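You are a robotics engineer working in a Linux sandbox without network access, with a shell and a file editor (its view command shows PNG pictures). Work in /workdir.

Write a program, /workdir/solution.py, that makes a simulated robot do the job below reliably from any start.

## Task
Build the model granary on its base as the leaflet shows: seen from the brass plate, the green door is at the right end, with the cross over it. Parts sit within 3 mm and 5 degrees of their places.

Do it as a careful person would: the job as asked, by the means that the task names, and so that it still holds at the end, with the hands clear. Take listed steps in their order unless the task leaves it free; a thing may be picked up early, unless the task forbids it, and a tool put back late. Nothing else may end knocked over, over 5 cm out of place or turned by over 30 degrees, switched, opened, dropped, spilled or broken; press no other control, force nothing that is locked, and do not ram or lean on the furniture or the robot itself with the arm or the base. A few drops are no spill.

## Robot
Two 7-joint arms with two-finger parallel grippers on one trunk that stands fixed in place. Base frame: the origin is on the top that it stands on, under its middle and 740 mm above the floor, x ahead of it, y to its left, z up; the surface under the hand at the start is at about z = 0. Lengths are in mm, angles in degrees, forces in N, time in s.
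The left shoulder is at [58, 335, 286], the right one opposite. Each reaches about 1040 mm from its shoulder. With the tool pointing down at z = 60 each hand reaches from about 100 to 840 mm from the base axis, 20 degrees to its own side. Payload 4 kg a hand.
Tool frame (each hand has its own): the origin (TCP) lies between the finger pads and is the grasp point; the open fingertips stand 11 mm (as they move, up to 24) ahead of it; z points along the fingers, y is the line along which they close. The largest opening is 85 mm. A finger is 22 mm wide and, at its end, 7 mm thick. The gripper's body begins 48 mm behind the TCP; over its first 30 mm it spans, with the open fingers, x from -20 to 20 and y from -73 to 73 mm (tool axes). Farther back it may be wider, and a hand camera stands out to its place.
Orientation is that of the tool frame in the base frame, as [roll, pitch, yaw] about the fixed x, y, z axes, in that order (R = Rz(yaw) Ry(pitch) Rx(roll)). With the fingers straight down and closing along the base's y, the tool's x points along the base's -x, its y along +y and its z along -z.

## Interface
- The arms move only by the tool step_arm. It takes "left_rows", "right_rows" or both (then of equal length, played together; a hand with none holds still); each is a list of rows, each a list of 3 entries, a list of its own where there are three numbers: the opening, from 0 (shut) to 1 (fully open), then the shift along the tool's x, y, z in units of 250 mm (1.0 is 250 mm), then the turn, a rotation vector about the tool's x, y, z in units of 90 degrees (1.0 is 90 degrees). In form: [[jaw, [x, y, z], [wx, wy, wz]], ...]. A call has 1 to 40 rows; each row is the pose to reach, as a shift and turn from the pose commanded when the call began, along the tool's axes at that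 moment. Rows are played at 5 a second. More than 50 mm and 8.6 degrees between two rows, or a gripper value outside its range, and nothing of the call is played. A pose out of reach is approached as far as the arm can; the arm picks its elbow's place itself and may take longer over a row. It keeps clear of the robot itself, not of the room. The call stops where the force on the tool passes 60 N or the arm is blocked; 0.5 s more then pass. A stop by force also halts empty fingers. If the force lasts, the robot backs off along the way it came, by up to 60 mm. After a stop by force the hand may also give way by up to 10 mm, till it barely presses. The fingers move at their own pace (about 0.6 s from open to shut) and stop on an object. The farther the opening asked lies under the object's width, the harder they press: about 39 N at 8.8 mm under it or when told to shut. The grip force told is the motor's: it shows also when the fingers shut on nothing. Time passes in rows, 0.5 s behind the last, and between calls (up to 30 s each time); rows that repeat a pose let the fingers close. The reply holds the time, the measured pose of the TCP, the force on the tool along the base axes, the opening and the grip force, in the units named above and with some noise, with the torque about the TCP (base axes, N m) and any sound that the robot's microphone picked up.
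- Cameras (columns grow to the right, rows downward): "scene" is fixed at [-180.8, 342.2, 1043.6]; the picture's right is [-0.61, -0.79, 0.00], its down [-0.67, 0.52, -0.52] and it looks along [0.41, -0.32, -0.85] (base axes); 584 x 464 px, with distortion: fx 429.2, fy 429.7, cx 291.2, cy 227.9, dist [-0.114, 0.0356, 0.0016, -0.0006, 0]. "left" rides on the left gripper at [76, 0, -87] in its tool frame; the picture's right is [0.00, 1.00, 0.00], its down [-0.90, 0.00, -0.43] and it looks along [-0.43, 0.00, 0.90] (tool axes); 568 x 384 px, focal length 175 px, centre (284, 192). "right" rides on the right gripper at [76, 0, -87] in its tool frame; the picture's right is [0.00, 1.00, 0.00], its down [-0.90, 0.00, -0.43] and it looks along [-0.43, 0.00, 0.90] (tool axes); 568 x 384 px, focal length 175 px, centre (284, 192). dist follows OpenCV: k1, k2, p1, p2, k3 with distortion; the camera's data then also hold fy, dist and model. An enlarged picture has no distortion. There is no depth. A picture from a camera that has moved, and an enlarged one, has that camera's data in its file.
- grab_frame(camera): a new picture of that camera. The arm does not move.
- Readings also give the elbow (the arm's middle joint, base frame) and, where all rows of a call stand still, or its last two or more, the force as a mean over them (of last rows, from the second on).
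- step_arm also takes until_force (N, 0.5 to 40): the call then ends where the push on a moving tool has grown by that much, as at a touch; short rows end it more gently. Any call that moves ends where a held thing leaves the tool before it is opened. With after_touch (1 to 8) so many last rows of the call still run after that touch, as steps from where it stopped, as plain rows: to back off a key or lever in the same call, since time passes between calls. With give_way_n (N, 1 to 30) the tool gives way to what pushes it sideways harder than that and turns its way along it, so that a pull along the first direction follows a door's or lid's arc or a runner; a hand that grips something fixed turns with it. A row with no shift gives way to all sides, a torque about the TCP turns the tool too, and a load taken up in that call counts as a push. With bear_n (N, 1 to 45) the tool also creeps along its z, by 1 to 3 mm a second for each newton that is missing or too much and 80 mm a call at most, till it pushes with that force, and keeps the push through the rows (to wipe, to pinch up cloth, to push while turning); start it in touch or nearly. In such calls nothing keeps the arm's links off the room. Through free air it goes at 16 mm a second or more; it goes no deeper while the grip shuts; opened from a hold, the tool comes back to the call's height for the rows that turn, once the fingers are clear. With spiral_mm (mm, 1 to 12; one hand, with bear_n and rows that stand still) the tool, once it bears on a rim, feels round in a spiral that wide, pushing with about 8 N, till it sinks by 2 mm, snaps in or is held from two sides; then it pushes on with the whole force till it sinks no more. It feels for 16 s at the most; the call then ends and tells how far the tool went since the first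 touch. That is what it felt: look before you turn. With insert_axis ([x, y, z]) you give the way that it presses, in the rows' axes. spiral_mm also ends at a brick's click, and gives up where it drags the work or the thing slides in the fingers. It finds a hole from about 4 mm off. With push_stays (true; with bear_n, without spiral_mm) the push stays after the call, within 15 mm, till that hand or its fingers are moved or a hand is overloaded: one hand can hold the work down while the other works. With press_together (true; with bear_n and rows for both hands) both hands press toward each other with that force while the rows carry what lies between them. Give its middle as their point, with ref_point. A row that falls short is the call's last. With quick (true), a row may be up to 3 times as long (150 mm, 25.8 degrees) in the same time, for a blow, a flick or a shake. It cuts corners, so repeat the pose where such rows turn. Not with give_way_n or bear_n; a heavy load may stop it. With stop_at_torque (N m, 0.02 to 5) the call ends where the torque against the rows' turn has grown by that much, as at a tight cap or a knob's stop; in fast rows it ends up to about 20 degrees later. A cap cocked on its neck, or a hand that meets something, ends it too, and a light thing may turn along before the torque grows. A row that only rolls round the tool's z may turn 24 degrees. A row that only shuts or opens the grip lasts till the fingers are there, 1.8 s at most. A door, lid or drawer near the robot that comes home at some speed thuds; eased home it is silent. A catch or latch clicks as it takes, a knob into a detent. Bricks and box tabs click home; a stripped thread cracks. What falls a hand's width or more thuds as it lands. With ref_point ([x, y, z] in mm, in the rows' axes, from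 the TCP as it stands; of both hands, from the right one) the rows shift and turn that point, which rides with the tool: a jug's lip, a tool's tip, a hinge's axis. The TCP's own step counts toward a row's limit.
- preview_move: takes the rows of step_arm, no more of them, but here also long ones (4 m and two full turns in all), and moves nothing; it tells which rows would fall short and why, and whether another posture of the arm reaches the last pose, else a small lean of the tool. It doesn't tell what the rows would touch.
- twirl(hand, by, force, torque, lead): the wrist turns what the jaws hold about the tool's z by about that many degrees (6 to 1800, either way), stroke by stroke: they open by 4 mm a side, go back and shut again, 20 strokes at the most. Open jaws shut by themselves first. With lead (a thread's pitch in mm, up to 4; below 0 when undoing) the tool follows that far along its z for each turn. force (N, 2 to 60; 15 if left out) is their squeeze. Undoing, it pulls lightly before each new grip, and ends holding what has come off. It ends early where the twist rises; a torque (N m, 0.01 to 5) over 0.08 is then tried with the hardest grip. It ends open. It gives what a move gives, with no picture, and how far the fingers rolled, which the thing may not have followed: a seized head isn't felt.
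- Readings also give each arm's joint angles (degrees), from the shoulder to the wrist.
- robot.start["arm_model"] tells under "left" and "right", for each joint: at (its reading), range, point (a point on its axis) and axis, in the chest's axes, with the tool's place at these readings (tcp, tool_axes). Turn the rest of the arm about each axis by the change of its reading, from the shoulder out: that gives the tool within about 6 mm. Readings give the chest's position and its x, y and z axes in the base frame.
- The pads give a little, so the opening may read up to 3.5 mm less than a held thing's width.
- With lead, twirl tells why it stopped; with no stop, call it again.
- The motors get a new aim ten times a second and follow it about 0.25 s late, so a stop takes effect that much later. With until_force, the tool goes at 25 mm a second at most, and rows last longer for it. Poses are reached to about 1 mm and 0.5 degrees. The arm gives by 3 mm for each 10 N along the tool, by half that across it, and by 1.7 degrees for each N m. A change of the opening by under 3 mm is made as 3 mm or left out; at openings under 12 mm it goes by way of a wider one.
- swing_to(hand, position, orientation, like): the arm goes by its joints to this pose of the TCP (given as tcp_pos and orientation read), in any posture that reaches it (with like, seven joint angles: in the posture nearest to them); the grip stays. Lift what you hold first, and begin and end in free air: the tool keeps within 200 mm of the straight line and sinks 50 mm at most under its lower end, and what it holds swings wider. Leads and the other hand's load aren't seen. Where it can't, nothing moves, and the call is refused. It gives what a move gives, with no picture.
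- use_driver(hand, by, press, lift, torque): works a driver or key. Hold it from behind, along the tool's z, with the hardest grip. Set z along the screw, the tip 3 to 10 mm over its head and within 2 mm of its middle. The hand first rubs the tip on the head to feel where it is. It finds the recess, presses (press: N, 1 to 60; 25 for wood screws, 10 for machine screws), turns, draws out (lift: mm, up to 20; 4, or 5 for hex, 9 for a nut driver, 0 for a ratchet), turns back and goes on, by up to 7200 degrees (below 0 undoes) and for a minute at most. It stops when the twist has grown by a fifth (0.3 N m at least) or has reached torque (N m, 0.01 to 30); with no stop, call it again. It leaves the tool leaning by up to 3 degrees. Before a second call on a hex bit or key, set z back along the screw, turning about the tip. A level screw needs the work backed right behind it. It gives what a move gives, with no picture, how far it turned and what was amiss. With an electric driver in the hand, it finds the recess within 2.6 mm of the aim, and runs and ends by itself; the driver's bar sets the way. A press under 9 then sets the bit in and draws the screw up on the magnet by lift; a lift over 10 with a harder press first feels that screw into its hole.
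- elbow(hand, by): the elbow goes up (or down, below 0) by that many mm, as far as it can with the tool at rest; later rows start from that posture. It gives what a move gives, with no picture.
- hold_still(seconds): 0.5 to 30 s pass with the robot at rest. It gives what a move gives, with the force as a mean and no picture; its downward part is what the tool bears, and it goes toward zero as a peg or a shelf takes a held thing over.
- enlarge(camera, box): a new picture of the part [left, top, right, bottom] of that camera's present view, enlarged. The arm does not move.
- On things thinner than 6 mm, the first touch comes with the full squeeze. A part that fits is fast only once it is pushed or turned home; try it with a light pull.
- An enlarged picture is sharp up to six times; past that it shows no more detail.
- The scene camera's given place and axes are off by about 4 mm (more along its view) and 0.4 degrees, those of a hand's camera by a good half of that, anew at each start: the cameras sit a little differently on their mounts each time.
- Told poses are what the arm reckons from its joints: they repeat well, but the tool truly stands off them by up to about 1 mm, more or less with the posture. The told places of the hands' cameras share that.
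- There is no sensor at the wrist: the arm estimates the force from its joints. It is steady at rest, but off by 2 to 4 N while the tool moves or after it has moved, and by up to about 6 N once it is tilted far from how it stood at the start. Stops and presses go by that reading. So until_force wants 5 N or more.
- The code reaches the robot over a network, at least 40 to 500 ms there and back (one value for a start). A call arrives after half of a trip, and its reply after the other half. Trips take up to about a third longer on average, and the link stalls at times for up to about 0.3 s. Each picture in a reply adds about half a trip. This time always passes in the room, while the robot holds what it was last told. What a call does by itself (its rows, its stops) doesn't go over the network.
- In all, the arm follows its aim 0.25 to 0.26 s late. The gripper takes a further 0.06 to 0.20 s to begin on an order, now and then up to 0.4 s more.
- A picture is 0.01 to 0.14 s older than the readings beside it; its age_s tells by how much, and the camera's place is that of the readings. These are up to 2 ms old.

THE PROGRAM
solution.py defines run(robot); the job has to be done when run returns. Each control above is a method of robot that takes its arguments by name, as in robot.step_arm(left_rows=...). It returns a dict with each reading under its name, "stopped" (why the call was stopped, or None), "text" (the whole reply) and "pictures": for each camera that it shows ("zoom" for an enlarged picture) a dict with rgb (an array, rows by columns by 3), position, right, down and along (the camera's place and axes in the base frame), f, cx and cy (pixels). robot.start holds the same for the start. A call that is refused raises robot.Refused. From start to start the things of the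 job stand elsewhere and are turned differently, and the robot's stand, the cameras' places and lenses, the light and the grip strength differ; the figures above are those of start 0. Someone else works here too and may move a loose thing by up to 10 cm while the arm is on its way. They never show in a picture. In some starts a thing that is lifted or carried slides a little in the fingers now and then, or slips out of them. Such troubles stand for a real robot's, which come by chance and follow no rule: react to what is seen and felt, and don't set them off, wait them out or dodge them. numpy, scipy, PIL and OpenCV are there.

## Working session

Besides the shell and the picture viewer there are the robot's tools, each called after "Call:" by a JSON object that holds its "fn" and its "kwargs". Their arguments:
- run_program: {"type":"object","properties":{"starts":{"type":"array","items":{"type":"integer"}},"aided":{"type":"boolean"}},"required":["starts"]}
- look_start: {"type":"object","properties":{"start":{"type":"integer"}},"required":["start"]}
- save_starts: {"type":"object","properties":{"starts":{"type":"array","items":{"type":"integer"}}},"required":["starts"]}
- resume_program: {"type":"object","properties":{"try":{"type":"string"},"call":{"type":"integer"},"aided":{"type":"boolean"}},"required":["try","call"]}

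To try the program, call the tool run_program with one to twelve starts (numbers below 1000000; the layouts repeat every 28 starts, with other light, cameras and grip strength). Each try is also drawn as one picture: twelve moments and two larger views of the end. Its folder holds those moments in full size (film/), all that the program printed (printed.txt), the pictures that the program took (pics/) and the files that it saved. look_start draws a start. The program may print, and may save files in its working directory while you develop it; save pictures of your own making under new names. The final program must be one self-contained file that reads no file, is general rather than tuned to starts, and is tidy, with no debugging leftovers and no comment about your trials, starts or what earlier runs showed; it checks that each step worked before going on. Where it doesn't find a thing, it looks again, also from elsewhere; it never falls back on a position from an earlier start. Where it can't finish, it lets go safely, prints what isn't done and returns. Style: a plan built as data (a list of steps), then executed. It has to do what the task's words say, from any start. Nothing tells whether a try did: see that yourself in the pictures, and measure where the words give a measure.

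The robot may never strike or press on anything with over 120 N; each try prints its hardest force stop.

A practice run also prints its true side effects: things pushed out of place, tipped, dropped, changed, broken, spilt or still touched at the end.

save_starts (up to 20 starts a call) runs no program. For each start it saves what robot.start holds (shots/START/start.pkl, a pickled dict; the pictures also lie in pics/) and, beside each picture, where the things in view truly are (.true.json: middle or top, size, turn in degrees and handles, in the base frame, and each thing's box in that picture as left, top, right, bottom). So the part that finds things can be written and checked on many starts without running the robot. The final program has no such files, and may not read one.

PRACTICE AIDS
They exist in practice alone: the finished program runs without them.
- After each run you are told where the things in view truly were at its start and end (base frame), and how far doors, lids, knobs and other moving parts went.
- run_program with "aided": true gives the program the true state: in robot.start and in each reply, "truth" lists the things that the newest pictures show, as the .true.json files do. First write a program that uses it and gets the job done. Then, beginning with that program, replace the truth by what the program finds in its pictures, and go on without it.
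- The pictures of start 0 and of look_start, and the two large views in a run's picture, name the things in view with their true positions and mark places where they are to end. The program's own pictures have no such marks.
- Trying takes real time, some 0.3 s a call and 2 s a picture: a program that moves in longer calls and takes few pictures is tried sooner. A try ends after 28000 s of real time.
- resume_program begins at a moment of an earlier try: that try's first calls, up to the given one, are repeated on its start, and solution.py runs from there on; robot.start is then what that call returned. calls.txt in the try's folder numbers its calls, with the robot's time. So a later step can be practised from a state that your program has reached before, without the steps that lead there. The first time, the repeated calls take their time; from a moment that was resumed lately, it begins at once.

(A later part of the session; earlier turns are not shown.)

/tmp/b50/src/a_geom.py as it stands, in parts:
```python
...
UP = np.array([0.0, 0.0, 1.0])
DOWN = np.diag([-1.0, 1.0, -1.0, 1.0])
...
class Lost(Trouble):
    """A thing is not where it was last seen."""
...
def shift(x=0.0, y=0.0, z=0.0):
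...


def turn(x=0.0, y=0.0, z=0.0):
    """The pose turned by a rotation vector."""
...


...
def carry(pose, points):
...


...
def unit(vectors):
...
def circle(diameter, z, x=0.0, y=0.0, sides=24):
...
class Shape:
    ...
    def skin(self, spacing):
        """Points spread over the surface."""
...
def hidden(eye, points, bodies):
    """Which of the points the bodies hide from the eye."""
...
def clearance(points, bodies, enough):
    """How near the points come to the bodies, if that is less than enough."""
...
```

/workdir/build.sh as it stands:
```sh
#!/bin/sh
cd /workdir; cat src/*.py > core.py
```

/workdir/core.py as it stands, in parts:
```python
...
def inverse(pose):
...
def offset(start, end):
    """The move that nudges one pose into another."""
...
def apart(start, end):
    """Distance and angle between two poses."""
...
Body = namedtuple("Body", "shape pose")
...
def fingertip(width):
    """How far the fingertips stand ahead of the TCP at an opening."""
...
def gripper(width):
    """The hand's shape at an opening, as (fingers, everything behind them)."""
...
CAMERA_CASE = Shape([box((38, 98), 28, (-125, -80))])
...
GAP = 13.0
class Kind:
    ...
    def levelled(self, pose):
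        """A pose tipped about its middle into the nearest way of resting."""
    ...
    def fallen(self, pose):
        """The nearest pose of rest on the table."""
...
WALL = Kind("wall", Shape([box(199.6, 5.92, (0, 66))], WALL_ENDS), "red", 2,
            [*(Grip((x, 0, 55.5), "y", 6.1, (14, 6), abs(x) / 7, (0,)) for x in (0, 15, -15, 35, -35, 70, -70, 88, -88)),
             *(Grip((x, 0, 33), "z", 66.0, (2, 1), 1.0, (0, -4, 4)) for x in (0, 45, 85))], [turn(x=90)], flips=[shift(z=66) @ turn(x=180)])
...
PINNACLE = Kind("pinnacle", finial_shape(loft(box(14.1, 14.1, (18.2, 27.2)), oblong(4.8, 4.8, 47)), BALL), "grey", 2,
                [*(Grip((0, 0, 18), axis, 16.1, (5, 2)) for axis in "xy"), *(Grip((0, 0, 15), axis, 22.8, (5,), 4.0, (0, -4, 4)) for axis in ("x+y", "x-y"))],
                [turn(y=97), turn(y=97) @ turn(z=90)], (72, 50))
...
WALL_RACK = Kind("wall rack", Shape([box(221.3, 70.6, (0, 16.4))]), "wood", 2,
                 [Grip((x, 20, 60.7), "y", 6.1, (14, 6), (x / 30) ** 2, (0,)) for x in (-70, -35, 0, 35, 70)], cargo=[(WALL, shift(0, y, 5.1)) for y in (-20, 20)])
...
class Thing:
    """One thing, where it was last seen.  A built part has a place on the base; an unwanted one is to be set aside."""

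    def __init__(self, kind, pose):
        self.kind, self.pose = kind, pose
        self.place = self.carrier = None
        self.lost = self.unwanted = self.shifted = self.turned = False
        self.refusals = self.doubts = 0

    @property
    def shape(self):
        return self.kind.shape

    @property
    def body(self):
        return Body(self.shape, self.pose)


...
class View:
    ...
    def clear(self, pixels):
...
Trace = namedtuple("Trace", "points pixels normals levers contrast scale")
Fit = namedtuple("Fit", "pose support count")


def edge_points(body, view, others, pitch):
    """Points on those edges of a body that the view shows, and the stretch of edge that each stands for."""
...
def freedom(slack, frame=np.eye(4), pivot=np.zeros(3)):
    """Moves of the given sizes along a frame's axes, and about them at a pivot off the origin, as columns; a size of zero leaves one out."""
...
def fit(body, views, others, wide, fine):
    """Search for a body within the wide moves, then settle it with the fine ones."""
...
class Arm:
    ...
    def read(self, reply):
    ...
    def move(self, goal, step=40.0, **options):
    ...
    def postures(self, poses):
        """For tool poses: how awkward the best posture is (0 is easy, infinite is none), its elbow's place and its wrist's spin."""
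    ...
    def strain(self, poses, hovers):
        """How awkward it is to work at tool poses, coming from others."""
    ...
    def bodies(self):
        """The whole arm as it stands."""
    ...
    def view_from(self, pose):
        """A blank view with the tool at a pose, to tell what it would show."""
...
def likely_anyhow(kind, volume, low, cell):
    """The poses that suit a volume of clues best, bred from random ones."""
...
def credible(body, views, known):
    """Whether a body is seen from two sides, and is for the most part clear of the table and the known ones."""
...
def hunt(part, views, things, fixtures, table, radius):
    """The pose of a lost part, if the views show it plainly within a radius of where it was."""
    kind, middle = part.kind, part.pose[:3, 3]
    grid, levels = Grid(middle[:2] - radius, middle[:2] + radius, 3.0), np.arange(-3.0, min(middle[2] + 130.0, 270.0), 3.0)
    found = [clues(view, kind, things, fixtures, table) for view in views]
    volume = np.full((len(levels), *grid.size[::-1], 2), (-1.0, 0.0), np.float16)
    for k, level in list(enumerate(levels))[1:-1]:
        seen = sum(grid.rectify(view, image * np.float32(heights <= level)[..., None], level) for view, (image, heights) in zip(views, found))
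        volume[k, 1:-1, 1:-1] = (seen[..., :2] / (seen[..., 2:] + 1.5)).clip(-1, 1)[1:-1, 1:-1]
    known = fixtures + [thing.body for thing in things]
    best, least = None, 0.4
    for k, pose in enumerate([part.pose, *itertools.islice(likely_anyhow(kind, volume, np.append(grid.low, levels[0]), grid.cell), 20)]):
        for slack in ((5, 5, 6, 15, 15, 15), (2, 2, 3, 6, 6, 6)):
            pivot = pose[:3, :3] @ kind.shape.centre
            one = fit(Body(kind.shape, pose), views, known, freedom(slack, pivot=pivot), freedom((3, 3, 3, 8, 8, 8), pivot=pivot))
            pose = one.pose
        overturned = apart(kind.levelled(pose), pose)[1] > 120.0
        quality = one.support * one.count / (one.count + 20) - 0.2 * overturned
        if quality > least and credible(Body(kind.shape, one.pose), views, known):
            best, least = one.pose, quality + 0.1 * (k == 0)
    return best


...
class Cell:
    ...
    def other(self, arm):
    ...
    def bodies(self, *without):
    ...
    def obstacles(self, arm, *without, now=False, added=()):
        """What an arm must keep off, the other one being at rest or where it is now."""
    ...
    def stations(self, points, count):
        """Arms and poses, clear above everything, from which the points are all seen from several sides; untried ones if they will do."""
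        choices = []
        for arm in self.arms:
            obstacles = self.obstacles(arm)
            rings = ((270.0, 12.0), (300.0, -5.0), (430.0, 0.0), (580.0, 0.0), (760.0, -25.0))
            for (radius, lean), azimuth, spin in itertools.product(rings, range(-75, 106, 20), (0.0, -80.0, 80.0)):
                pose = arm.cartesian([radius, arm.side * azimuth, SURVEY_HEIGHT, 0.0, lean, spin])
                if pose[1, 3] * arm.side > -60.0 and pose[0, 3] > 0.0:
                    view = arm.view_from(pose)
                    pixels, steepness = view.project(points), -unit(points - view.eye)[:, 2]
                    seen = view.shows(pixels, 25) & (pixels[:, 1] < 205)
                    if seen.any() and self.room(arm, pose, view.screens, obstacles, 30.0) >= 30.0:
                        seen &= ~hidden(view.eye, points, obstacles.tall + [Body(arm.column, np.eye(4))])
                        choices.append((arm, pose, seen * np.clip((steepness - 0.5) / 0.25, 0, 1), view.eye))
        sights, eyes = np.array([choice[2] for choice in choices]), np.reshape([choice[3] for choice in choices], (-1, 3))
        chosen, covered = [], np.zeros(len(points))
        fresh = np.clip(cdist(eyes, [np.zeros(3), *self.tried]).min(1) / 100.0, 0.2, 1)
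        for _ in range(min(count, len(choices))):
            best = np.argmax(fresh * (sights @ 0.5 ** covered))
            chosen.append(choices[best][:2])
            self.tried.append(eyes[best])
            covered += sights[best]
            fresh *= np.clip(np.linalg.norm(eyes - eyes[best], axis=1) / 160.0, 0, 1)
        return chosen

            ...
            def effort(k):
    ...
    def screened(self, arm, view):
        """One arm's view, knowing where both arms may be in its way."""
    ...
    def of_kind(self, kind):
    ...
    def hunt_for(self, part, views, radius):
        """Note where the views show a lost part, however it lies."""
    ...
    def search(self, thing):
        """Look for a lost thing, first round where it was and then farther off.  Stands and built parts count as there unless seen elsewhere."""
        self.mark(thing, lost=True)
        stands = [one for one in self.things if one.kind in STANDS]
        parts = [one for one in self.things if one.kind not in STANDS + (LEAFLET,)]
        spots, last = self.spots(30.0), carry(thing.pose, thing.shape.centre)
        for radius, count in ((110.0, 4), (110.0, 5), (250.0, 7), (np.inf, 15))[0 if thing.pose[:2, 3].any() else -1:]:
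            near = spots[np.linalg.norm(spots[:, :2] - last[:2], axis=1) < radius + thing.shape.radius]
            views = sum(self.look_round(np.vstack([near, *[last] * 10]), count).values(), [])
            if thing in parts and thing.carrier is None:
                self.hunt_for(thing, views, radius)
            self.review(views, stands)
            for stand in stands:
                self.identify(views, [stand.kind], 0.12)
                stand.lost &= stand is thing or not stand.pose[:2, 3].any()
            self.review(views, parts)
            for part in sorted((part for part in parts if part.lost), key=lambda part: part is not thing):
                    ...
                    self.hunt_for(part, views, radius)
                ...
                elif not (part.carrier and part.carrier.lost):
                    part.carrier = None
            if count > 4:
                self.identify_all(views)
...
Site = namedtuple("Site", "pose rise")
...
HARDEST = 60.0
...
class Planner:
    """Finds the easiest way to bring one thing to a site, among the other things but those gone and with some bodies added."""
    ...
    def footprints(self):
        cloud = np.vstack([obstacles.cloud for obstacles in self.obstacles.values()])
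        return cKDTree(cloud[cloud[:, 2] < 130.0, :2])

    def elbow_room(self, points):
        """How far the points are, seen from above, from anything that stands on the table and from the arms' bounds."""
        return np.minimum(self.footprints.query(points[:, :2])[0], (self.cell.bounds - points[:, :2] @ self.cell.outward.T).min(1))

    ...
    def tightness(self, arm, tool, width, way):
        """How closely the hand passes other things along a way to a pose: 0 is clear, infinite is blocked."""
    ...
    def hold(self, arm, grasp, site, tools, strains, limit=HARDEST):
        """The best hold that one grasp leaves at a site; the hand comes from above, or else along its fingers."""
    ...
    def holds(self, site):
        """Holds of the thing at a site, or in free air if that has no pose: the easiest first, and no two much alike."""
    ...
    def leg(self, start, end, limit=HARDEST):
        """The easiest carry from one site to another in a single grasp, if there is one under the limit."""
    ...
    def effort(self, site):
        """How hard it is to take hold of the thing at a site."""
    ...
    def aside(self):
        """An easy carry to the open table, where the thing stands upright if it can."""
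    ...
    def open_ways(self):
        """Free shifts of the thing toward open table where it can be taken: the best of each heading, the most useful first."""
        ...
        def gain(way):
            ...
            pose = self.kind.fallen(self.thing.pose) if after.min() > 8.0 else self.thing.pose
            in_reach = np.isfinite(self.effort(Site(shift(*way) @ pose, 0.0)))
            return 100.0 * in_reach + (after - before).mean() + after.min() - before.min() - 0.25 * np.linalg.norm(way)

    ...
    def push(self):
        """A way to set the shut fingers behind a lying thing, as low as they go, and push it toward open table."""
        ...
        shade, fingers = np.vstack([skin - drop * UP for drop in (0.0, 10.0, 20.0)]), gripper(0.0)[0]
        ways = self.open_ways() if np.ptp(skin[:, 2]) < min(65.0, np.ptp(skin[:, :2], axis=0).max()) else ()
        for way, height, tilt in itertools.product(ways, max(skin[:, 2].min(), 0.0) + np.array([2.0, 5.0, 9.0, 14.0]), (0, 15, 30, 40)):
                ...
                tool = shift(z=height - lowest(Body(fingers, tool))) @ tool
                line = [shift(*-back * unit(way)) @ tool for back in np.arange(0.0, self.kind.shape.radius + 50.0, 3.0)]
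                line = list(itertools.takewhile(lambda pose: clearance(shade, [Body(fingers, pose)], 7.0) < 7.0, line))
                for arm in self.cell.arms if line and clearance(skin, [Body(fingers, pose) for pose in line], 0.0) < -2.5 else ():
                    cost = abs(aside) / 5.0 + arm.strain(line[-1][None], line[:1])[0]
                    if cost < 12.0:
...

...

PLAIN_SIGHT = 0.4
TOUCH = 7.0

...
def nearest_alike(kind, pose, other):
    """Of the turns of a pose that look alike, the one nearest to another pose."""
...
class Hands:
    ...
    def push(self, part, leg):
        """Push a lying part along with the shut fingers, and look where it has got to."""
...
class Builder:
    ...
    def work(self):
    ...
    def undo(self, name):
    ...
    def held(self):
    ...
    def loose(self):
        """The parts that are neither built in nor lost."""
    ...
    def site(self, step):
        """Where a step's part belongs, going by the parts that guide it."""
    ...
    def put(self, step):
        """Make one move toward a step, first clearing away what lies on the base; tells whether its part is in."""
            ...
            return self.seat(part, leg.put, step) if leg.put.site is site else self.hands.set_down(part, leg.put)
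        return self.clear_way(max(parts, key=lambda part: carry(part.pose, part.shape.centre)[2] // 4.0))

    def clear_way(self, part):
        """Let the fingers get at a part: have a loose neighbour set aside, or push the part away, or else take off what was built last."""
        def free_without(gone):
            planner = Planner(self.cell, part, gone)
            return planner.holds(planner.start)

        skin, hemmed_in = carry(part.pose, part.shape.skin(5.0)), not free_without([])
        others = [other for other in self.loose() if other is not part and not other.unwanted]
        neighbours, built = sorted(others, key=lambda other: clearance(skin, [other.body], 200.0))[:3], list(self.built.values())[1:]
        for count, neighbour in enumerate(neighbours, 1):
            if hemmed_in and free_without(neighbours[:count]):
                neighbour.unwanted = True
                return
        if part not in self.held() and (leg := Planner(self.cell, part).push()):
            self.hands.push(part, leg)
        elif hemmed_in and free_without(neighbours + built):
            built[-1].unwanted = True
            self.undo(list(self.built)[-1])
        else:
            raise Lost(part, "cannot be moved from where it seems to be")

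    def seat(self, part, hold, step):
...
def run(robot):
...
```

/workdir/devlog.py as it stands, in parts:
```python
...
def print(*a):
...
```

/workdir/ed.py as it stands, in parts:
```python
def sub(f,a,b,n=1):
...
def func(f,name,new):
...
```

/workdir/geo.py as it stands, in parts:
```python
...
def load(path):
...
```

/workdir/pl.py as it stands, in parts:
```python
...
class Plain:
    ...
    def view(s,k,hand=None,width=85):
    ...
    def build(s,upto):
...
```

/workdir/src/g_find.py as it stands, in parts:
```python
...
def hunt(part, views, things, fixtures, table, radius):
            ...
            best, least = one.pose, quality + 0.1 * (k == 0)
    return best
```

```bash
cd /workdir && export OMP_NUM_THREADS=1 && sed -n '/^def hidden/,/^def /p;/^def clearance/,/^def /p' src/a_geom.py; cat > t116.py <<'E'
from pl import *
import time,sys
for upto in sys.argv[1:]:
    p=Plain('054_start114'); c=p.c; b=p.b; p.build(upto)
    for a in c.arms: a.pose=a.aim=c.rests[a]; a.elbow=a.postures([a.pose])[1][0]
    for t in b.loose(): t.lost=True
    pin=[t for t in c.things if t.kind is PINNACLE][0]; pin.pose=pickle.load(open('/tmp/pin114.pkl','rb')); pin.lost=False; pin.carrier=None
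    P=Planner(c,pin); B=b.built['base'].pose
    for tilt in (15,20,25,30,40):
      for fore in (0,15,-15,30,-30):
        out=[]
        for arm in c.arms:
          for yaw in (0,90,180,270):
            tool=B@shift(-100,-57,25)@turn(x=tilt)@turn(y=fore)@turn(z=yaw)@DOWN@shift(z=-fingertip(0.)); way=B[:3,0]*150
            s=arm.strain(tool[None],(shift(*way)@tool)[None])[0]; t=P.tightness(arm,tool,0.,way)+P.tightness(arm,tool,0.,44*UP)
            if np.isfinite(s+t): out.append((arm.name,yaw,round(s,1),round(t,1)))
        if out: print(upto,tilt,fore,[(a,b_,float(x),float(y)) for a,b_,x,y in out])
E
python3 t116.py pinnacle roof 'front wall'
```

```text
def hidden(eye, points, bodies):
    """Which of the points the bodies hide from the eye."""
    covered = np.zeros(len(points), bool)
    middles, radii = spheres(bodies)
    along = (middles - eye) @ unit(points - eye).T
    nearest = np.clip(along, 0.0, np.linalg.norm(points - eye, axis=1))
    near = nearest * (2 * along - nearest) > (((middles - eye) ** 2).sum(1) - radii ** 2)[:, None]
    for k in np.flatnonzero(near.any(1)):
        doubtful, back = near[k] & ~covered, inverse(bodies[k].pose)
        covered[doubtful] = bodies[k].shape.blocks(carry(back, eye), carry(back, points[doubtful]))
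    return covered


def clearance(points, bodies, enough):
def clearance(points, bodies, enough):
    """How near the points come to the bodies, if that is less than enough."""
    middles, radii = spheres(bodies)
    near = cdist(middles, points) < radii[:, None] + max(enough, 0.0)
    gaps = [bodies[k].shape.distance(carry(inverse(bodies[k].pose), points[near[k]])).min() for k in np.flatnonzero(near.any(1))]
    return min([enough] + gaps)
```

```bash
cd /workdir && export OMP_NUM_THREADS=1 && cp core.py /tmp/core_old.py && cat > /tmp/e.py <<'E'
from ed import *
sub('c','''    """One thing, where it was last seen.  A built part has a place on the base; an unwanted one is to be set aside."""

    def __init__(self, kind, pose):
        self.kind, self.pose = kind, pose
        self.place = self.carrier = None
        self.lost = self.unwanted = self.shifted = self.turned = False
''','''    """One thing, where it was last seen and last taken from.  A built part has a place on the base; an unwanted one is to be set aside."""

    def __init__(self, kind, pose):
        self.kind, self.pose, self.origin = kind, pose, pose
        self.place = self.carrier = None
        self.lost = self.unwanted = self.shifted = self.turned = self.stuck = False
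''')
sub('k','''        part.carrier = None
        arm.move(shift(z=max(hold.site.rise''','''        part.carrier, part.origin, part.stuck = None, part.pose, False
        arm.move(shift(z=max(hold.site.rise''')
sub('g','''    best, least = None, 0.4
    for k, pose in enumerate([part.pose, *itertools.islice(likely_anyhow(kind, volume, np.append(grid.low, levels[0]), grid.cell), 20)]):
''','''    guesses = [(pose, 0.1) for pose in (part.pose, part.origin) if apart(pose, part.pose)[0] < 80.0]
    guesses += [(pose, 0.0) for pose in itertools.islice(likely_anyhow(kind, volume, np.append(grid.low, levels[0]), grid.cell), 20)]
    best, least = None, 0.0
    for pose, lead in guesses:
''')
sub('g','''        if quality > least and credible(Body(kind.shape, one.pose), views, known):
            best, least = one.pose, quality + 0.1 * (k == 0)
''','''        if quality > max(least - lead, 0.4) and credible(Body(kind.shape, one.pose), views, known):
            best, least = one.pose, quality + lead
''')
E
PYTHONPATH=. python3 /tmp/e.py && sh build.sh; cat > t117.py <<'E'
from pl import *
import core
p=Plain('054_start118'); c=p.c; p.build('back wall'); b=p.b
rack,=c.of_kind(WALL_RACK)
V=[p.view(k,1,19) for k in (934,937)]
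R=fit(rack.body,V,[],freedom((5,5,2,0,0,3)),freedom((3,3,1.5,0,0,5))).pose; rack.pose=R
wall=[t for t in b.loose() if t.kind is WALL][0]; wall.carrier=None; wall.lost=True
V=[c.screened(v.arm,v) for v in (p.view(k,1,13) for k in p.P if 914<=k<=931)]
_f=core.fit
def spy(body,*a):
    f=_f(body,*a); spy.n+=1
    if spy.n%2==0 and f.support>.5: print('   ',spy.n//2,round(f.support,3),f.count,offset(np.eye(4),inverse(R)@nearest_alike(WALL,f.pose,R)))
    return f
core.fit=spy
for dz in (14,30):
    spy.n=0; wall.origin=R@shift(0,-20,5.1); wall.pose=shift(z=dz)@wall.origin
    c.hunt_for(wall,V,110.); print(dz,offset(np.eye(4),inverse(R)@nearest_alike(WALL,wall.pose,R))); wall.lost=True
f=_f(Body(WALL.shape,R@shift(2.5,-19.8,5.3)),V,c.bodies(),None,freedom((3,3,3,8,8,8))); print('true',f.support,f.count)
E
python3 t117.py
```

```text
    1 0.546 400 [  3.69 -22.83  12.98  -4.38   0.36   0.33]
    2 0.775 409 [  2.32 -20.99   4.88  -0.79  -0.09   0.09]
    4 0.514 459 [ -4.65 -20.14  16.67  -4.12   6.78  -2.4 ]
    6 0.563 407 [  0.06 -29.21   8.93  -9.03   2.3   -0.55]
    14 0.774 409 [  2.31 -20.93   4.88  -0.75  -0.09   0.09]
    15 0.528 396 [  6.69 -29.04  12.95  -9.84  -2.04   0.12]
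    21 0.566 382 [ -3.47 -23.48 -12.41  -7.25   7.06  -0.25]
14 [  2.26 -20.53   4.88  -0.    -0.     0.09]
    2 0.775 409 [  2.32 -20.99   4.88  -0.79  -0.09   0.09]
    4 0.77 404 [  2.31 -21.83   4.97  -1.53  -0.1    0.1 ]
    21 0.774 409 [  2.32 -20.92   4.88  -0.73  -0.09   0.09]
30 [  2.26 -20.53   4.88  -0.    -0.     0.09]
true 0.7737904888547132 409
```

```bash
cd /workdir && cat th.py; cat sf.py | head -30; cat lg.sh
```

```text
"hunt tests: real drops, and built parts taken as lost"
from rs import *
import rs,dev
rs.fit=rs._fit
CASES={'a':('019_start13',149,'pillar'),'b':('019_start21',675,'wall'),'c':('017_start5',546,'plain gable'),'d':('016_start0',309,'capstone'),'e':('016_start2',89,'pillar'),'f':('017_start18',204,'pillar'),
 'g':('017_start18',406,'capstone'),'h':('019_start20',574,'capstone'),'i':('019_start20',652,'floor'),'j':('019_start7',825,'cross'),'k':('017_start18',690,'base'),'l':('019_start20',227,'pillar')}
def case(key,stations=4):
    run,n,kind=CASES[key]; fs=sorted(glob.glob(f'runs/{run}/states/*.pkl')); f=[f for f in fs if int(f.split('/')[-1][:4])<=n+1][-1]
    b=state(run,fs.index(f)); V=sorted(sum(views_of(run,b,n+1,n+60).values(),[]),key=lambda v:v.extra['n']); V=[v for v in V if abs(v.focus-350.6)<1]
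    eyes=list(dict.fromkeys(tuple((v.eye/10).round()) for v in V))[:stations]; return b,[v for v in V if tuple((v.eye/10).round()) in eyes],kind
FF=[]
def fit(*a):
    f=rs._fit(*a); FF.append(f); return f
rs.fit=fit
def go(c,V,th,rad=110,show=None):
    old=th.pose; th.lost=True; FF.clear(); t=time.time()
    if '-' in sys.argv[0] or th.place is not None or old[2,3]<25: th.pose=shift(30,20,60)@old
    c.hunt_for(th,V,rad); mid=lambda p: carry(p,th.shape.centre); q=[f.support*f.count/(f.count+20) for f in FF]
    print('  %-11s %.0fs'%(th.kind.name,time.time()-t),'LOST %.2f'%max(q) if th.lost else ('%.2f rank %d'%(max(q),np.argmax(q)),(mid(th.pose)-mid(old)).round(),th.pose[:3,2]),flush=True)
    if show is not None: show+=(crops(V,mid(old if th.lost else th.pose),[th.body][th.lost:],half=60 if th.kind.small else 120,sc=2 if th.kind.small else 1)*3)[:3]
    th.pose,th.lost=old,False
if __name__=='__main__':
    ims=[]
    for arg in sys.argv[1:]:
        key,*names=arg.split(':'); b,V,kind=case(key); c=b.cell; print(key,len(V))
        drop=[t for t in c.things if t.kind.name==kind and t.place is None and t.pose[2,3]>25 and not t.carrier]
        if not drop and kind!='base':
            p=np.array(eval([l for l in open(f'runs/{CASES[key][0]}/log.txt') if 'SLIP' in l and l.startswith('[%d '%CASES[key][1])][0].split(' at ')[1].split(' width')[0].replace('[ ','[').replace('[ ','[').replace('[ ','[').replace(' ]',']').replace('    ',',').replace('   ',',').replace('  ',',').replace(' ',',')))
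            drop=[min([t for t in c.things if t.kind.name==kind and t.place is None],key=lambda t:np.linalg.norm(t.pose[:3,3]-p))]; drop[0].pose=shift(*p)
        for t in drop: t.lost=True
        for th in [b.built.get(n) or [t for t in c.things if t.kind.name==n][0] for n in names] or drop: go(c,V,th,show=ims)
    dev.sheet(ims,6)
from dev import *
import sys
a=[x for x in sys.argv[2:] if not x.startswith('-')]
run=sorted(glob.glob('runs/'+sys.argv[1]))[-1]
if '-v' in sys.argv: sheet([draw(runview(run,int(n)),[],gain=1.3) for n in a],min(len(a),2 if len(a)<5 else 3),sc=1 if len(a)<5 else .75)
else: showfits(run,list(map(int,a)),2 if '-2' in sys.argv else 3,prior='-p' in sys.argv,sc=1 if '-2' in sys.argv else .75)
#!/bin/sh
# lg.sh RUN from to
awk -v a=$2 -v b=$3 '{n=substr($1,2)+0} n>=a&&n<=b' runs/$1/log.txt | grep -v untwist | grep -v -- '-> \[' | grep -v STEP | python3 -c "
import sys,re
L=[re.sub(r'\s+',' ',l).strip() for l in sys.stdin]; out=[]
for l in L:
    l=re.sub(r'the force on the tool changed by.*','touch',l); l=re.sub(r'^\[(\d+) \d+s\]',r'\1',l); l=re.sub(r'(?<!su )(-?\d+\.\d*)',lambda m:'%g'%(round(float(m.group(1)),1)+0),l).replace('[ ','[').replace(' ]',']').replace('sight_whole','load').replace('fitted','load').replace('slid_down','load').replace('swung_by','load').replace('swung','load').replace(' moved','')
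    if ' load ' in l and out and ' load ' in out[-1] and l.split()[0]==out[-1].split()[0]: out[-1]+=' '+re.search(r'su 0(\S+)',l).group(1)
    else: out.append(l[:140])
print('\n'.join(out))"
```

```bash
cd /workdir && export OMP_NUM_THREADS=1 && (python3 th.py a b c d e f g h i j l > /tmp/a.txt 2>&1 &) ; sleep 5; cat > /tmp/e.py <<'E'
from ed import *
import re
s=open('src/g_find.py').read()
a=s.index("    guesses = [(pose, 0.1) for pose in (part.pose")
b=s.index("    return best\n",a)+len("    return best\n")
s=s[:a]+'''
    def appraised(pose, lead, slacks):
        for slack in slacks:
            pivot = pose[:3, :3] @ kind.shape.centre
            pose, support, count = fit(Body(kind.shape, pose), views, known, freedom(slack, pivot=pivot), freedom((3, 3, 3, 8, 8, 8), pivot=pivot))
        overturned = apart(kind.levelled(pose), pose)[1] > 120.0
        quality = support * count / (count + 20) - 0.2 * overturned
        return (quality + lead if quality > PLAIN_SIGHT and credible(Body(kind.shape, pose), views, known) else 0.0), pose

    best, slacks = None, [(5, 5, 6, 15, 15, 15), (2, 2, 3, 6, 6, 6)]
    guesses = [(pose, 0.1) for pose in (part.pose, part.origin) if apart(pose, part.pose)[0] < 80.0]
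    guesses += [(pose, 0.0) for pose in itertools.islice(likely_anyhow(kind, volume, np.append(grid.low, levels[0]), grid.cell), 20)]
    for stage in range(len(slacks)):
        merit, best = max((appraised(*guess, slacks[stage:]) for guess in guesses), key=lambda pair: pair[0])
        if not merit:
            return None
        guesses = [(best, 0.04)] + [(best @ shift(*step * axis), 0.0) for axis in np.eye(3) for step in (-7.0, 7.0)]
    return best
'''+s[b:]
open('src/g_find.py','w').write(s)
sub('k','PLAIN_SIGHT = 0.4\n','')
sub('d','''Fit = namedtuple("Fit", "pose support count")
''','''Fit = namedtuple("Fit", "pose support count")
PLAIN_SIGHT = 0.4
''')
E
PYTHONPATH=. python3 /tmp/e.py && sh build.sh; python3 th.py a b c d e f g h i j l > /tmp/b.txt 2>&1; paste /tmp/a.txt /tmp/b.txt | grep '^ ' | sed 's/array//g'; sed -i 's/wall.origin=R@shift(0,-20,5.1); wall.pose=shift(z=dz)@wall.origin/wall.origin=R@shift(0,-20,5.1); wall.origin=wall.pose=shift(z=dz)@wall.origin/' t117.py; python3 t117.py | tail -22
```

```text
  pillar      5s ('0.71 rank 5', ([ -1.,  -7., -37.]), ([0., 0., 1.]))	  pillar      6s ('0.71 rank 5', ([ -1.,  -7., -37.]), ([0., 0., 1.]))
  wall        5s ('0.72 rank 7', ([ -30.,  -14., -231.]), ([0.99, 0.16, 0.  ]))	  wall        6s ('0.72 rank 7', ([ -30.,  -14., -231.]), ([0.99, 0.16, 0.  ]))
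  plain gable 7s ('0.75 rank 27', ([ -55.,  -84., -155.]), ([-0.25, -0.96,  0.07]))	  plain gable 7s ('0.75 rank 45', ([ -55.,  -84., -155.]), ([-0.25, -0.96,  0.07]))
  capstone    3s ('0.76 rank 6', ([  -0.,   40., -126.]), ([0., 0., 1.]))	  capstone    3s ('0.76 rank 6', ([  -0.,   40., -126.]), ([0., 0., 1.]))
  pillar      3s ('0.67 rank 4', ([-48.,  50., -88.]), ([-0.83,  0.56, -0.06]))	  pillar      3s ('0.67 rank 4', ([-48.,  49., -88.]), ([-0.83,  0.56, -0.06]))
  pillar      3s ('0.60 rank 31', ([-95., 102., -84.]), ([-0.89,  0.45, -0.1 ]))	  pillar      3s ('0.63 rank 42', ([-95., 102., -85.]), ([-0.9 ,  0.44, -0.06]))
  capstone    2s ('0.74 rank 7', ([ -34.,   47., -126.]), ([ 0., -0.,  1.]))	  capstone    2s ('0.74 rank 7', ([ -34.,   47., -126.]), ([ 0., -0.,  1.]))
  capstone    2s ('0.73 rank 6', ([ -12.,   38., -125.]), ([ 0., -0.,  1.]))	  capstone    2s ('0.74 rank 19', ([ -12.,   38., -125.]), ([ 0., -0.,  1.]))
  floor       6s ('0.83 rank 9', ([  -0.,   -0., -120.]), ([ 0., -0.,  1.]))	  floor       6s ('0.83 rank 9', ([  -0.,   -0., -120.]), ([ 0., -0.,  1.]))
  cross       5s ('0.68 rank 1', ([-3.,  1., -9.]), ([ 0., -0.,  1.]))	  cross       5s ('0.68 rank 1', ([-3.,  1., -9.]), ([ 0., -0.,  1.]))
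  pillar      4s ('0.70 rank 5', ([  47.,   38., -158.]), ([ 1.  , -0.03, -0.06]))	  pillar      4s ('0.70 rank 44', ([  47.,   38., -158.]), ([ 1.  , -0.03, -0.06]))
    1 0.546 400 [  3.69 -22.83  12.98  -4.38   0.36   0.33]
    2 0.546 400 [  3.69 -22.83  12.98  -4.38   0.36   0.33]
    4 0.514 459 [ -4.65 -20.14  16.67  -4.12   6.78  -2.4 ]
    6 0.563 407 [  0.06 -29.21   8.93  -9.03   2.3   -0.55]
    14 0.774 409 [  2.31 -20.93   4.88  -0.75  -0.09   0.09]
    15 0.528 396 [  6.69 -29.04  12.95  -9.84  -2.04   0.12]
    21 0.566 382 [ -3.47 -23.48 -12.41  -7.25   7.06  -0.25]
    23 0.541 389 [ 11.1  -21.57   4.85  -1.32  -0.2    0.1 ]
    25 0.774 409 [  2.31 -20.98   4.96  -0.79  -0.1    0.09]
14 [  2.26 -20.54   4.88  -0.    -0.     0.09]
    4 0.77 404 [  2.31 -21.83   4.97  -1.53  -0.1    0.1 ]
    21 0.774 409 [  2.32 -20.92   4.88  -0.73  -0.09   0.09]
    25 0.593 396 [ -0.68 -22.62   0.68  -0.94   2.4   -0.84]
30 [  2.26 -20.53   4.88  -0.    -0.     0.09]
true 0.7737904888547132 409
```

```bash
cd /workdir && export OMP_NUM_THREADS=1 && cat > /tmp/e.py <<'E'
from ed import *
sub('h','''seen &= ~hidden(view.eye, points, obstacles.tall + [Body(arm.column, np.eye(4))])''','''seen &= ~hidden(view.eye, points, obstacles.bodies)''')
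sub('h','''        chosen, covered = [], np.zeros(len(points))
        fresh = np.clip(cdist(eyes, [np.zeros(3), *self.tried]).min(1) / 100.0, 0.2, 1)
''','''        novelty = cdist(eyes, [np.zeros(3), *self.tried]).min(1)
        chosen, covered, fresh = [], (novelty < 5.0) @ sights, np.clip(novelty / 100.0, 0.2, 1)
''')
sub('h','''        spots, last = self.spots(30.0), carry(thing.pose, thing.shape.centre)
''','''        spots, last, gathered = self.spots(30.0) + 26.0 * UP, carry(thing.pose, thing.shape.centre), []
''')
sub('h','''            if thing in parts and thing.carrier is None:
                self.hunt_for(thing, views, radius)
''','''            gathered += views
            if thing in parts and thing.carrier is None:
                self.hunt_for(thing, gathered, radius)
''')
sub('i','''        return cKDTree(cloud[cloud[:, 2] < 130.0, :2])
''','''        stuck = [thing for thing in self.cell.things if thing.stuck and thing is not self.thing]
        cloud = np.vstack([cloud, *(circle(width, 0.0, *thing.pose[:2, 3]) for thing in stuck for width in (80, 150, 220))])
        return cKDTree(cloud[cloud[:, 2] < 130.0, :2])
''')
sub('i','''        """How far the points are, seen from above, from anything that stands on the table and from the arms' bounds."""''',
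'''        """How far the points are, seen from above, from anything on the table, from the room kept round a stuck part and from the arms' bounds."""''')
func('l','clear_way','''    def clear_way(self, part):
        """Let the fingers get at a part: have a loose neighbour set aside, or push the part away, or else take off what was built last."""
        def free_without(gone, to_push=False):
            planner = Planner(self.cell, part, gone)
            return bool(planner.holds(planner.start) or to_push and planner.push())

        skin, part.stuck = carry(part.pose, part.shape.skin(5.0)), not free_without([])
        others = [other for other in self.loose() if other is not part and not other.unwanted]
        neighbours, built = sorted(others, key=lambda other: clearance(skin, [other.body], 200.0))[:3], list(self.built.values())[1:]
        for to_push in (False, True):
            if to_push and part not in self.held() and (leg := Planner(self.cell, part).push()):
                return self.hands.push(part, leg)
            for count, neighbour in enumerate(neighbours, 1):
                if part.stuck and free_without(neighbours[:count], to_push):
                    neighbour.unwanted = True
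                    return None
        if not (part.stuck and built and free_without(neighbours + built, to_push=True)):
            raise Lost(part, "cannot be moved from where it seems to be")
        built[-1].unwanted = True
        return self.undo(list(self.built)[-1])
''')
E
PYTHONPATH=. python3 /tmp/e.py && sh build.sh; grep -n "^def circle" -A4 src/a_geom.py; cat > t118.py <<'E'
from pl import *
import time,sys
p=Plain('054_start114'); c=p.c; b=p.b; p.build('pinnacle')
for a in c.arms: a.pose=a.aim=c.rests[a]; a.elbow=a.postures([a.pose])[1][0]
pin=[t for t in c.things if t.kind is PINNACLE][0]; true=pickle.load(open('/tmp/pin114.pkl','rb')); pin.lost=True; pin.carrier=None
B=b.built['base'].pose
spots=c.spots(30.)+26*UP
for last in (carry(B,[-60,-70,270.]),carry(B,[-100,-20,270.])):
  c.tried.clear()
  for radius,count in ((110.,4),(110.,5),(250.,7)):
    near=spots[np.linalg.norm(spots[:,:2]-last[:2],axis=1)<radius+pin.shape.radius]; t=time.time()
    S=c.stations(np.vstack([near,*[last]*10]),count); out=[]
    for arm,pose in S:
        v=arm.view_from(pose); n=[len(edge_points(Body(pin.shape,true),v,o,3.)[0]) for o in (c.bodies(),[])]; out.append('%s%s %d/%d'%(arm.name[0],carry(inverse(B),v.eye)[:2].round(),*n))
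    print(radius,'%.0fs'%(time.time()-t),out)
E
python3 t118.py
```

```text
117:def circle(diameter, z, x=0.0, y=0.0, sides=24):
118-    angles = np.arange(sides) * 2 * np.pi / sides
119-    return np.column_stack([x + diameter / 2 * np.cos(angles), y + diameter / 2 * np.sin(angles), np.full(sides, z)])
120-
121-
110.0 1s ['l[-194.  -13.] 0/54', 'r[ 268. -218.] 34/34', 'l[-373. -103.] 27/30', 'l[18.  1.] 0/44']
110.0 0s ['l[-176.  292.] 0/54', 'l[163. -95.] 54/62', 'l[-89.  13.] 0/57', 'l[-371.  220.] 4/67', 'l[-378. -263.] 52/52']
250.0 0s ['r[407. 169.] 0/57', 'l[ 32. 293.] 0/45', 'r[322.  30.] 0/35', 'l[-220.  184.] 0/34', 'l[ 251. -131.] 32/32', 'l[-288.  -11.] 8/39', 'r[204. 185.] 0/61']
110.0 0s ['l[-373. -103.] 27/30', 'l[-177.   47.] 0/42', 'l[-176.  292.] 0/54', 'r[ 268. -218.] 34/34']
110.0 0s ['l[-121.  148.] 0/41', 'l[-288.  -11.] 8/39', 'l[-89.  13.] 0/57', 'l[-421. -218.] 36/36', 'l[ 93. 277.] 0/55']
250.0 0s ['l[ 251. -131.] 32/32', 'l[-220.  184.] 0/34', 'r[407. 169.] 0/57', 'l[69. 36.] 0/41', 'r[322.  30.] 0/35', 'l[-403.    5.] 26/60', 'l[-46. 206.] 0/35']
```

```bash
cd /workdir && export OMP_NUM_THREADS=1 && cat > t119.py <<'E'
from pl import *
import time,sys
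p=Plain('054_start114'); c=p.c; b=p.b; p.build('pinnacle')
for a in c.arms: a.pose=a.aim=c.rests[a]; a.elbow=a.postures([a.pose])[1][0]
pin=[t for t in c.things if t.kind is PINNACLE][0]; pin.pose=pickle.load(open('/tmp/pin114.pkl','rb')); pin.lost=False; pin.carrier=None
B=b.built['base'].pose; H=b.hands; t0=time.time()
def say(*a): print('%.0fs'%(time.time()-t0),*a,flush=True)
def pick(part,hold): say('pick',part.kind.name,hold.arm.name,round(hold.cost,1)); a=hold.arm; a.load,a.grasp,a.held=part,hold.grasp,inverse(hold.tool)@part.pose; part.carrier=None; part.stuck=False
def set_down(part,hold): part.pose=hold.site.pose; part.unwanted=False; hold.arm.load=None; say('  down',carry(inverse(B),part.pose[:3,3]).round(),part.pose[:3,2])
def push(part,leg): part.pose=part.kind.fallen(shift(*(leg.put.tool-leg.pick.tool)[:3,3])@part.pose); say('push',part.kind.name,leg.pick.arm.name,leg.cost,carry(inverse(B),part.pose[:3,3]).round())
def seat(part,hold,step): say('seat',step.name); part.pose,part.place,part.carrier=hold.site.pose,step.place,b.built['base']; b.built[step.name]=part; hold.arm.load=None; return True
def hand_over(part,g,t): say('hand over'); g.arm.load=None; part.pose=t.site.pose; pick(part,t)
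H.pick,H.set_down,H.push,H.hand_over,b.seat,b.centre=pick,set_down,push,hand_over,seat,lambda s:True
b.recover=lambda t: sys.exit()
b.work()
E
timeout 570 python3 t119.py
```

```text
178s pick cross left 0.0
178s   down [194.  28.   0.] [0. 0. 1.]
479s pick roof left 0.0
479s   down [318. -73.   0.] [0. 0. 1.]
```

```bash
cd /workdir && export OMP_NUM_THREADS=1 && cat > /tmp/e.py <<'E'
from ed import *
func('l','clear_way','''    def clear_way(self, part):
        """Let the fingers get at a part: have a loose neighbour set aside, or push the part away, or else take off what was built last."""
        def free_without(gone, or_push=False):
            planner = Planner(self.cell, part, gone)
            return bool(planner.holds(planner.start) or or_push and planner.push())

        skin, part.stuck = carry(part.pose, part.shape.skin(5.0)), not free_without([])
        gaps = {other: clearance(skin, [other.body], 150.0) for other in self.loose() if other is not part and not other.unwanted}
        neighbours, built = sorted((other for other in gaps if gaps[other] < 150.0), key=gaps.get)[:3], list(self.built.values())[1:]
        for count, neighbour in enumerate(neighbours, 1):
            if part.stuck and free_without(neighbours[:count]):
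                neighbour.unwanted = True
                return
        if part not in self.held() and (leg := Planner(self.cell, part).push()):
            self.hands.push(part, leg)
        elif part.stuck and neighbours and free_without(neighbours, or_push=True):
            neighbours[0].unwanted = True
        elif part.stuck and built and free_without(neighbours + built, or_push=True):
            built[-1].unwanted = True
            self.undo(list(self.built)[-1])
        else:
            raise Lost(part, "cannot be moved from where it seems to be")
''')
sub('i','''                line = [shift(*-back * unit(way)) @ tool for back in np.arange(0.0, self.kind.shape.radius + 50.0, 3.0)]
                line = list(itertools.takewhile(lambda pose: clearance(shade, [Body(fingers, pose)], 7.0) < 7.0, line))
                for arm in self.cell.arms if line and clearance(skin, [Body(fingers, pose) for pose in line], 0.0) < -2.5 else ():
''','''                if clearance(close_by, [Body(shape, tool) for shape in (*gripper(GAP), CAMERA_CASE)], 0.0) < 0.0:
                    continue
                line = (shift(*-back * unit(way)) @ tool for back in np.arange(0.0, self.kind.shape.radius + 50.0, 3.0))
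                line = list(itertools.takewhile(lambda pose: clearance(shade, [Body(fingers, pose)], 7.0) < 7.0, line))
                for arm in self.cell.arms if line and clearance(skin, [Body(fingers, pose) for pose in line], 0.0) < -2.5 else ():
''')
sub('i','''        ways = self.open_ways() if np.ptp''','''        close_by = np.vstack([carry(pose, shape.skin(20.0)) for shape, pose in self.bodies])
        close_by = close_by[np.linalg.norm(close_by[:, :2] - middle[:2], axis=1) < 100.0]
        ways = self.open_ways() if np.ptp''')
E
PYTHONPATH=. python3 /tmp/e.py && sh build.sh; grep -n "def skin" -A16 src/a_geom.py; timeout 570 python3 t119.py
```

```text
180:    def skin(self, spacing):
181-        """Points spread over the surface."""
182-        if spacing not in self._skins:
183-            points = []
184-            for a, b, c in np.vstack([solid.triangles for solid in self.solids]):
185-                steps = int(np.ceil(max(np.linalg.norm(side) for side in (b - a, c - a, c - b)) * 2 / spacing))
186-                i, j = np.triu_indices(steps + 1)
187-                points.append(a + np.outer(i, b - a) / steps + np.outer(steps - j, c - a) / steps)
188-            points = np.vstack([self.corners] + points)
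189-            first = np.unique(np.round(points / spacing), axis=0, return_index=True)[1]
190-            self._skins[spacing] = points[np.union1d(first, np.arange(len(self.corners)))]
191-        return self._skins[spacing]
192-
193-
194-Body = namedtuple("Body", "shape pose")
195-
196-
166s pick cross left 0.0
166s   down [194.  28.   0.] [0. 0. 1.]
317s pick roof left 0.0
318s   down [318. -73.   0.] [0. 0. 1.]
460s pick wall left 0.0
460s   down [ -9. 138.   0.] [0. 0. 1.]
```

```bash
cd /workdir && export OMP_NUM_THREADS=1 && cat > t120.py <<'E'
exec(open('t119.py').read().split('def say')[0])
import cProfile,pstats
cProfile.run('Planner(c,pin).push()','/tmp/prof'); pstats.Stats('/tmp/prof').sort_stats('cumtime').print_stats(14)
E
python3 t120.py | cut -c1-150 | tail -22
```

```text
         52197427 function calls (52036500 primitive calls) in 76.239 seconds

   Ordered by: cumulative time
   List reduced from 248 to 14 due to restriction <14>

   ncalls  tottime  percall  cumtime  percall filename:lineno(function)
        1    0.000    0.000   76.240   76.240 {built-in method builtins.exec}
        1    0.007    0.007   76.240   76.240 <string>:1(<module>)
        1    0.127    0.127   75.693   75.693 /workdir/core.py:1859(push)
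        1    0.001    0.001   71.980   71.980 /workdir/core.py:1839(open_ways)
180670/19776    0.045    0.000   71.940    0.004 {built-in method builtins.max}
      116    0.000    0.000   71.910    0.620 /workdir/core.py:1856(<genexpr>)
       92    0.004    0.000   71.909    0.782 /workdir/core.py:1847(gain)
       92    0.048    0.001   71.834    0.781 /workdir/core.py:1740(effort)
       92    0.428    0.005   71.787    0.780 /workdir/core.py:1717(leg)
    39583    0.629    0.000   66.874    0.002 /workdir/core.py:1685(hold)
    71392    1.221    0.000   65.000    0.001 /workdir/core.py:1673(tightness)
    72381   10.265    0.000   62.014    0.001 /workdir/core.py:1288(room)
    74791    2.751    0.000   24.619    0.000 /workdir/core.py:880(postures)
    74791    3.919    0.000   21.511    0.000 /workdir/core.py:864(swivelled)
```

```bash
cd /workdir && export OMP_NUM_THREADS=1 && cat > /tmp/e.py <<'E'
from ed import *
sub('i','''                if clearance(close_by, [Body(shape, tool) for shape in (*gripper(GAP), CAMERA_CASE)], 0.0) < 0.0:
                    continue
''','')
sub('i','''        close_by = np.vstack([carry(pose, shape.skin(20.0)) for shape, pose in self.bodies])
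        close_by = close_by[np.linalg.norm(close_by[:, :2] - middle[:2], axis=1) < 100.0]
''','')
sub('i','''            in_reach = np.isfinite(self.effort(Site(shift(*way) @ pose, 0.0)))
''','''            in_reach = bool(self.leg(*[Site(shift(*way) @ pose, 0.0)] * 2, HARDEST / 2))
''')
E
PYTHONPATH=. python3 /tmp/e.py && sh build.sh; (timeout 1500 python3 t119.py > /tmp/a.txt 2>&1 &) ; sleep 1; cat /tmp/s2.py 2>/dev/null; for r in runs/0{47,48,50}_*; do t=$(cat $r/printed.txt | tr '\n' '|' | cut -c1-130); echo "${r#runs/} $(grep -c 'FORCED' $r/log.txt) $t"; done
```

```text
STEPS=1
047_start84 3 built 20 t 1831 166:pillar 3: pillar does not sit in fingers as it should | 401:capstone 3: capstone is not where it was | 530:cap
047_start85 3 built 13 t 1356 207:pillar 4: pillar slip | 480:capstone 3: capstone slip | 738:door gable: door gable slip | 777:door gable: door
047_start86 6 built 20 t 1698 263:pillar 6: pillar slip | 335:capstone 1: capstone is not where it was | 412:capstone 2: capstone slip | 595:cap
047_start87 2 built 14 t 2172 where it was | 1095:plain gable: plain gable is not where it was | 1112:plain gable: plain gable is not where it w
047_start88 2 built 13 t 1654 215:pillar 4: pillar slip | 616:floor: floor slip | 724:door gable: door gable has not been found | 874:door gable
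047_start89 1 built 6 t 580 265:pillar 6: pillar slip | 367:Stopped: row 1 steps farther than a row can; nothing moved. |
047_start90 6 built 20 t 1550 286:pillar 6: pillar slip | 448:capstone 2: capstone slip | 706:door gable: door gable slip | 888:back wall: wall 
047_start91 3 built 20 t 1430 515:floor: floor slip | 602:door gable: door gable slip | 637:door gable: door gable is not where it was | 670:doo
048_start85 6 built 20 t 2787 208:pillar 4: pillar slip | 502:capstone 3: capstone slip | 753:door gable: door gable slip | 792:door gable: door
048_start87 4 built 20 t 2598 95:pillar 1: pillar does not sit in fingers as it should | 97:pillar 1: pillar slip | 155:pillar 1: right arm find
048_start88 5 built 20 t 3238 224:pillar 4: pillar slip | 667:floor: floor slip | 895:door gable: door gable is not where it was | 935:door gabl
048_start89 5 built 20 t 1882 266:pillar 6: pillar slip | 614:floor: floor slip | 766:front wall: wall slip | 959:roof: roof slip | 1101:pinnacl
048_start92 5 built 20 t 1616 130:pillar 2: pillar slip | 277:pillar 4: pillar slip | 424:capstone 1: capstone slip | 589:capstone 3: capstone i
048_start93 3 built 20 t 1804 173:pillar 3: pillar slip | 215:pillar 3: pillar slip | 297:pillar 4: pillar slip | 687:floor: floor slip | 768:do
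048_start94 3 built 20 t 1553 170:pillar 3: pillar slip | 577:capstone 6: capstone slip | 665:floor: floor slip | 707:floor: floor slip | 892:fr
048_start95 2 built 14 t 874 572:floor: floor slip | 682:plain gable: plain gable slip | 714:plain gable: plain gable is not where it was | 733:
048_start96 4 built 16 t 1055 484:capstone 6: capstone slip | 589:door gable: door gable slip | 680:plain gable: plain gable slip | 773:front wa
048_start97 1 built 10 t 997 578:floor: floor slip | 642:capstone 5: pillar is not where it was | 658:CRASH|
050_start100 5 built 20 t 1989 423:capstone 4: capstone slip | 495:capstone 5: capstone slip | 637:floor: floor slip | 789:plain gable: plain gab
050_start76 4 built 20 t 1548 415:capstone 4: capstone slip | 785:back wall: wall slip | 885:roof: roof slip | 976:cross: cross slip | 1090:The 
050_start77 3 built 12 t 827 303:capstone 1: capstone is not where it was | 343:capstone 1: capstone slip | 632:floor: floor slip | 657:floor: f
050_start95 4 built 20 t 1858 556:floor: floor is not where it was | 597:floor: floor slip | 712:plain gable: plain gable slip | 759:plain gable
050_start96 6 built 20 t 1518 457:capstone 6: capstone slip | 565:door gable: door gable slip | 653:plain gable: plain gable slip | 742:front wa
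050_start97 1 built 13 t 1558 5:door gable: right arm finds no way to [154. 128.  55.] | 699:door gable: door gable slip | 738:door gable: door 
050_start98 3 built 20 t 1057 416:capstone 4: capstone slip | 497:capstone 5: capstone slip | 921:The granary is built.|
050_start99 6 built 20 t 1570 252:pillar 5: pillar slip | 447:capstone 3: capstone slip | 667:door gable: door gable slip | 798:front wall: wall
```

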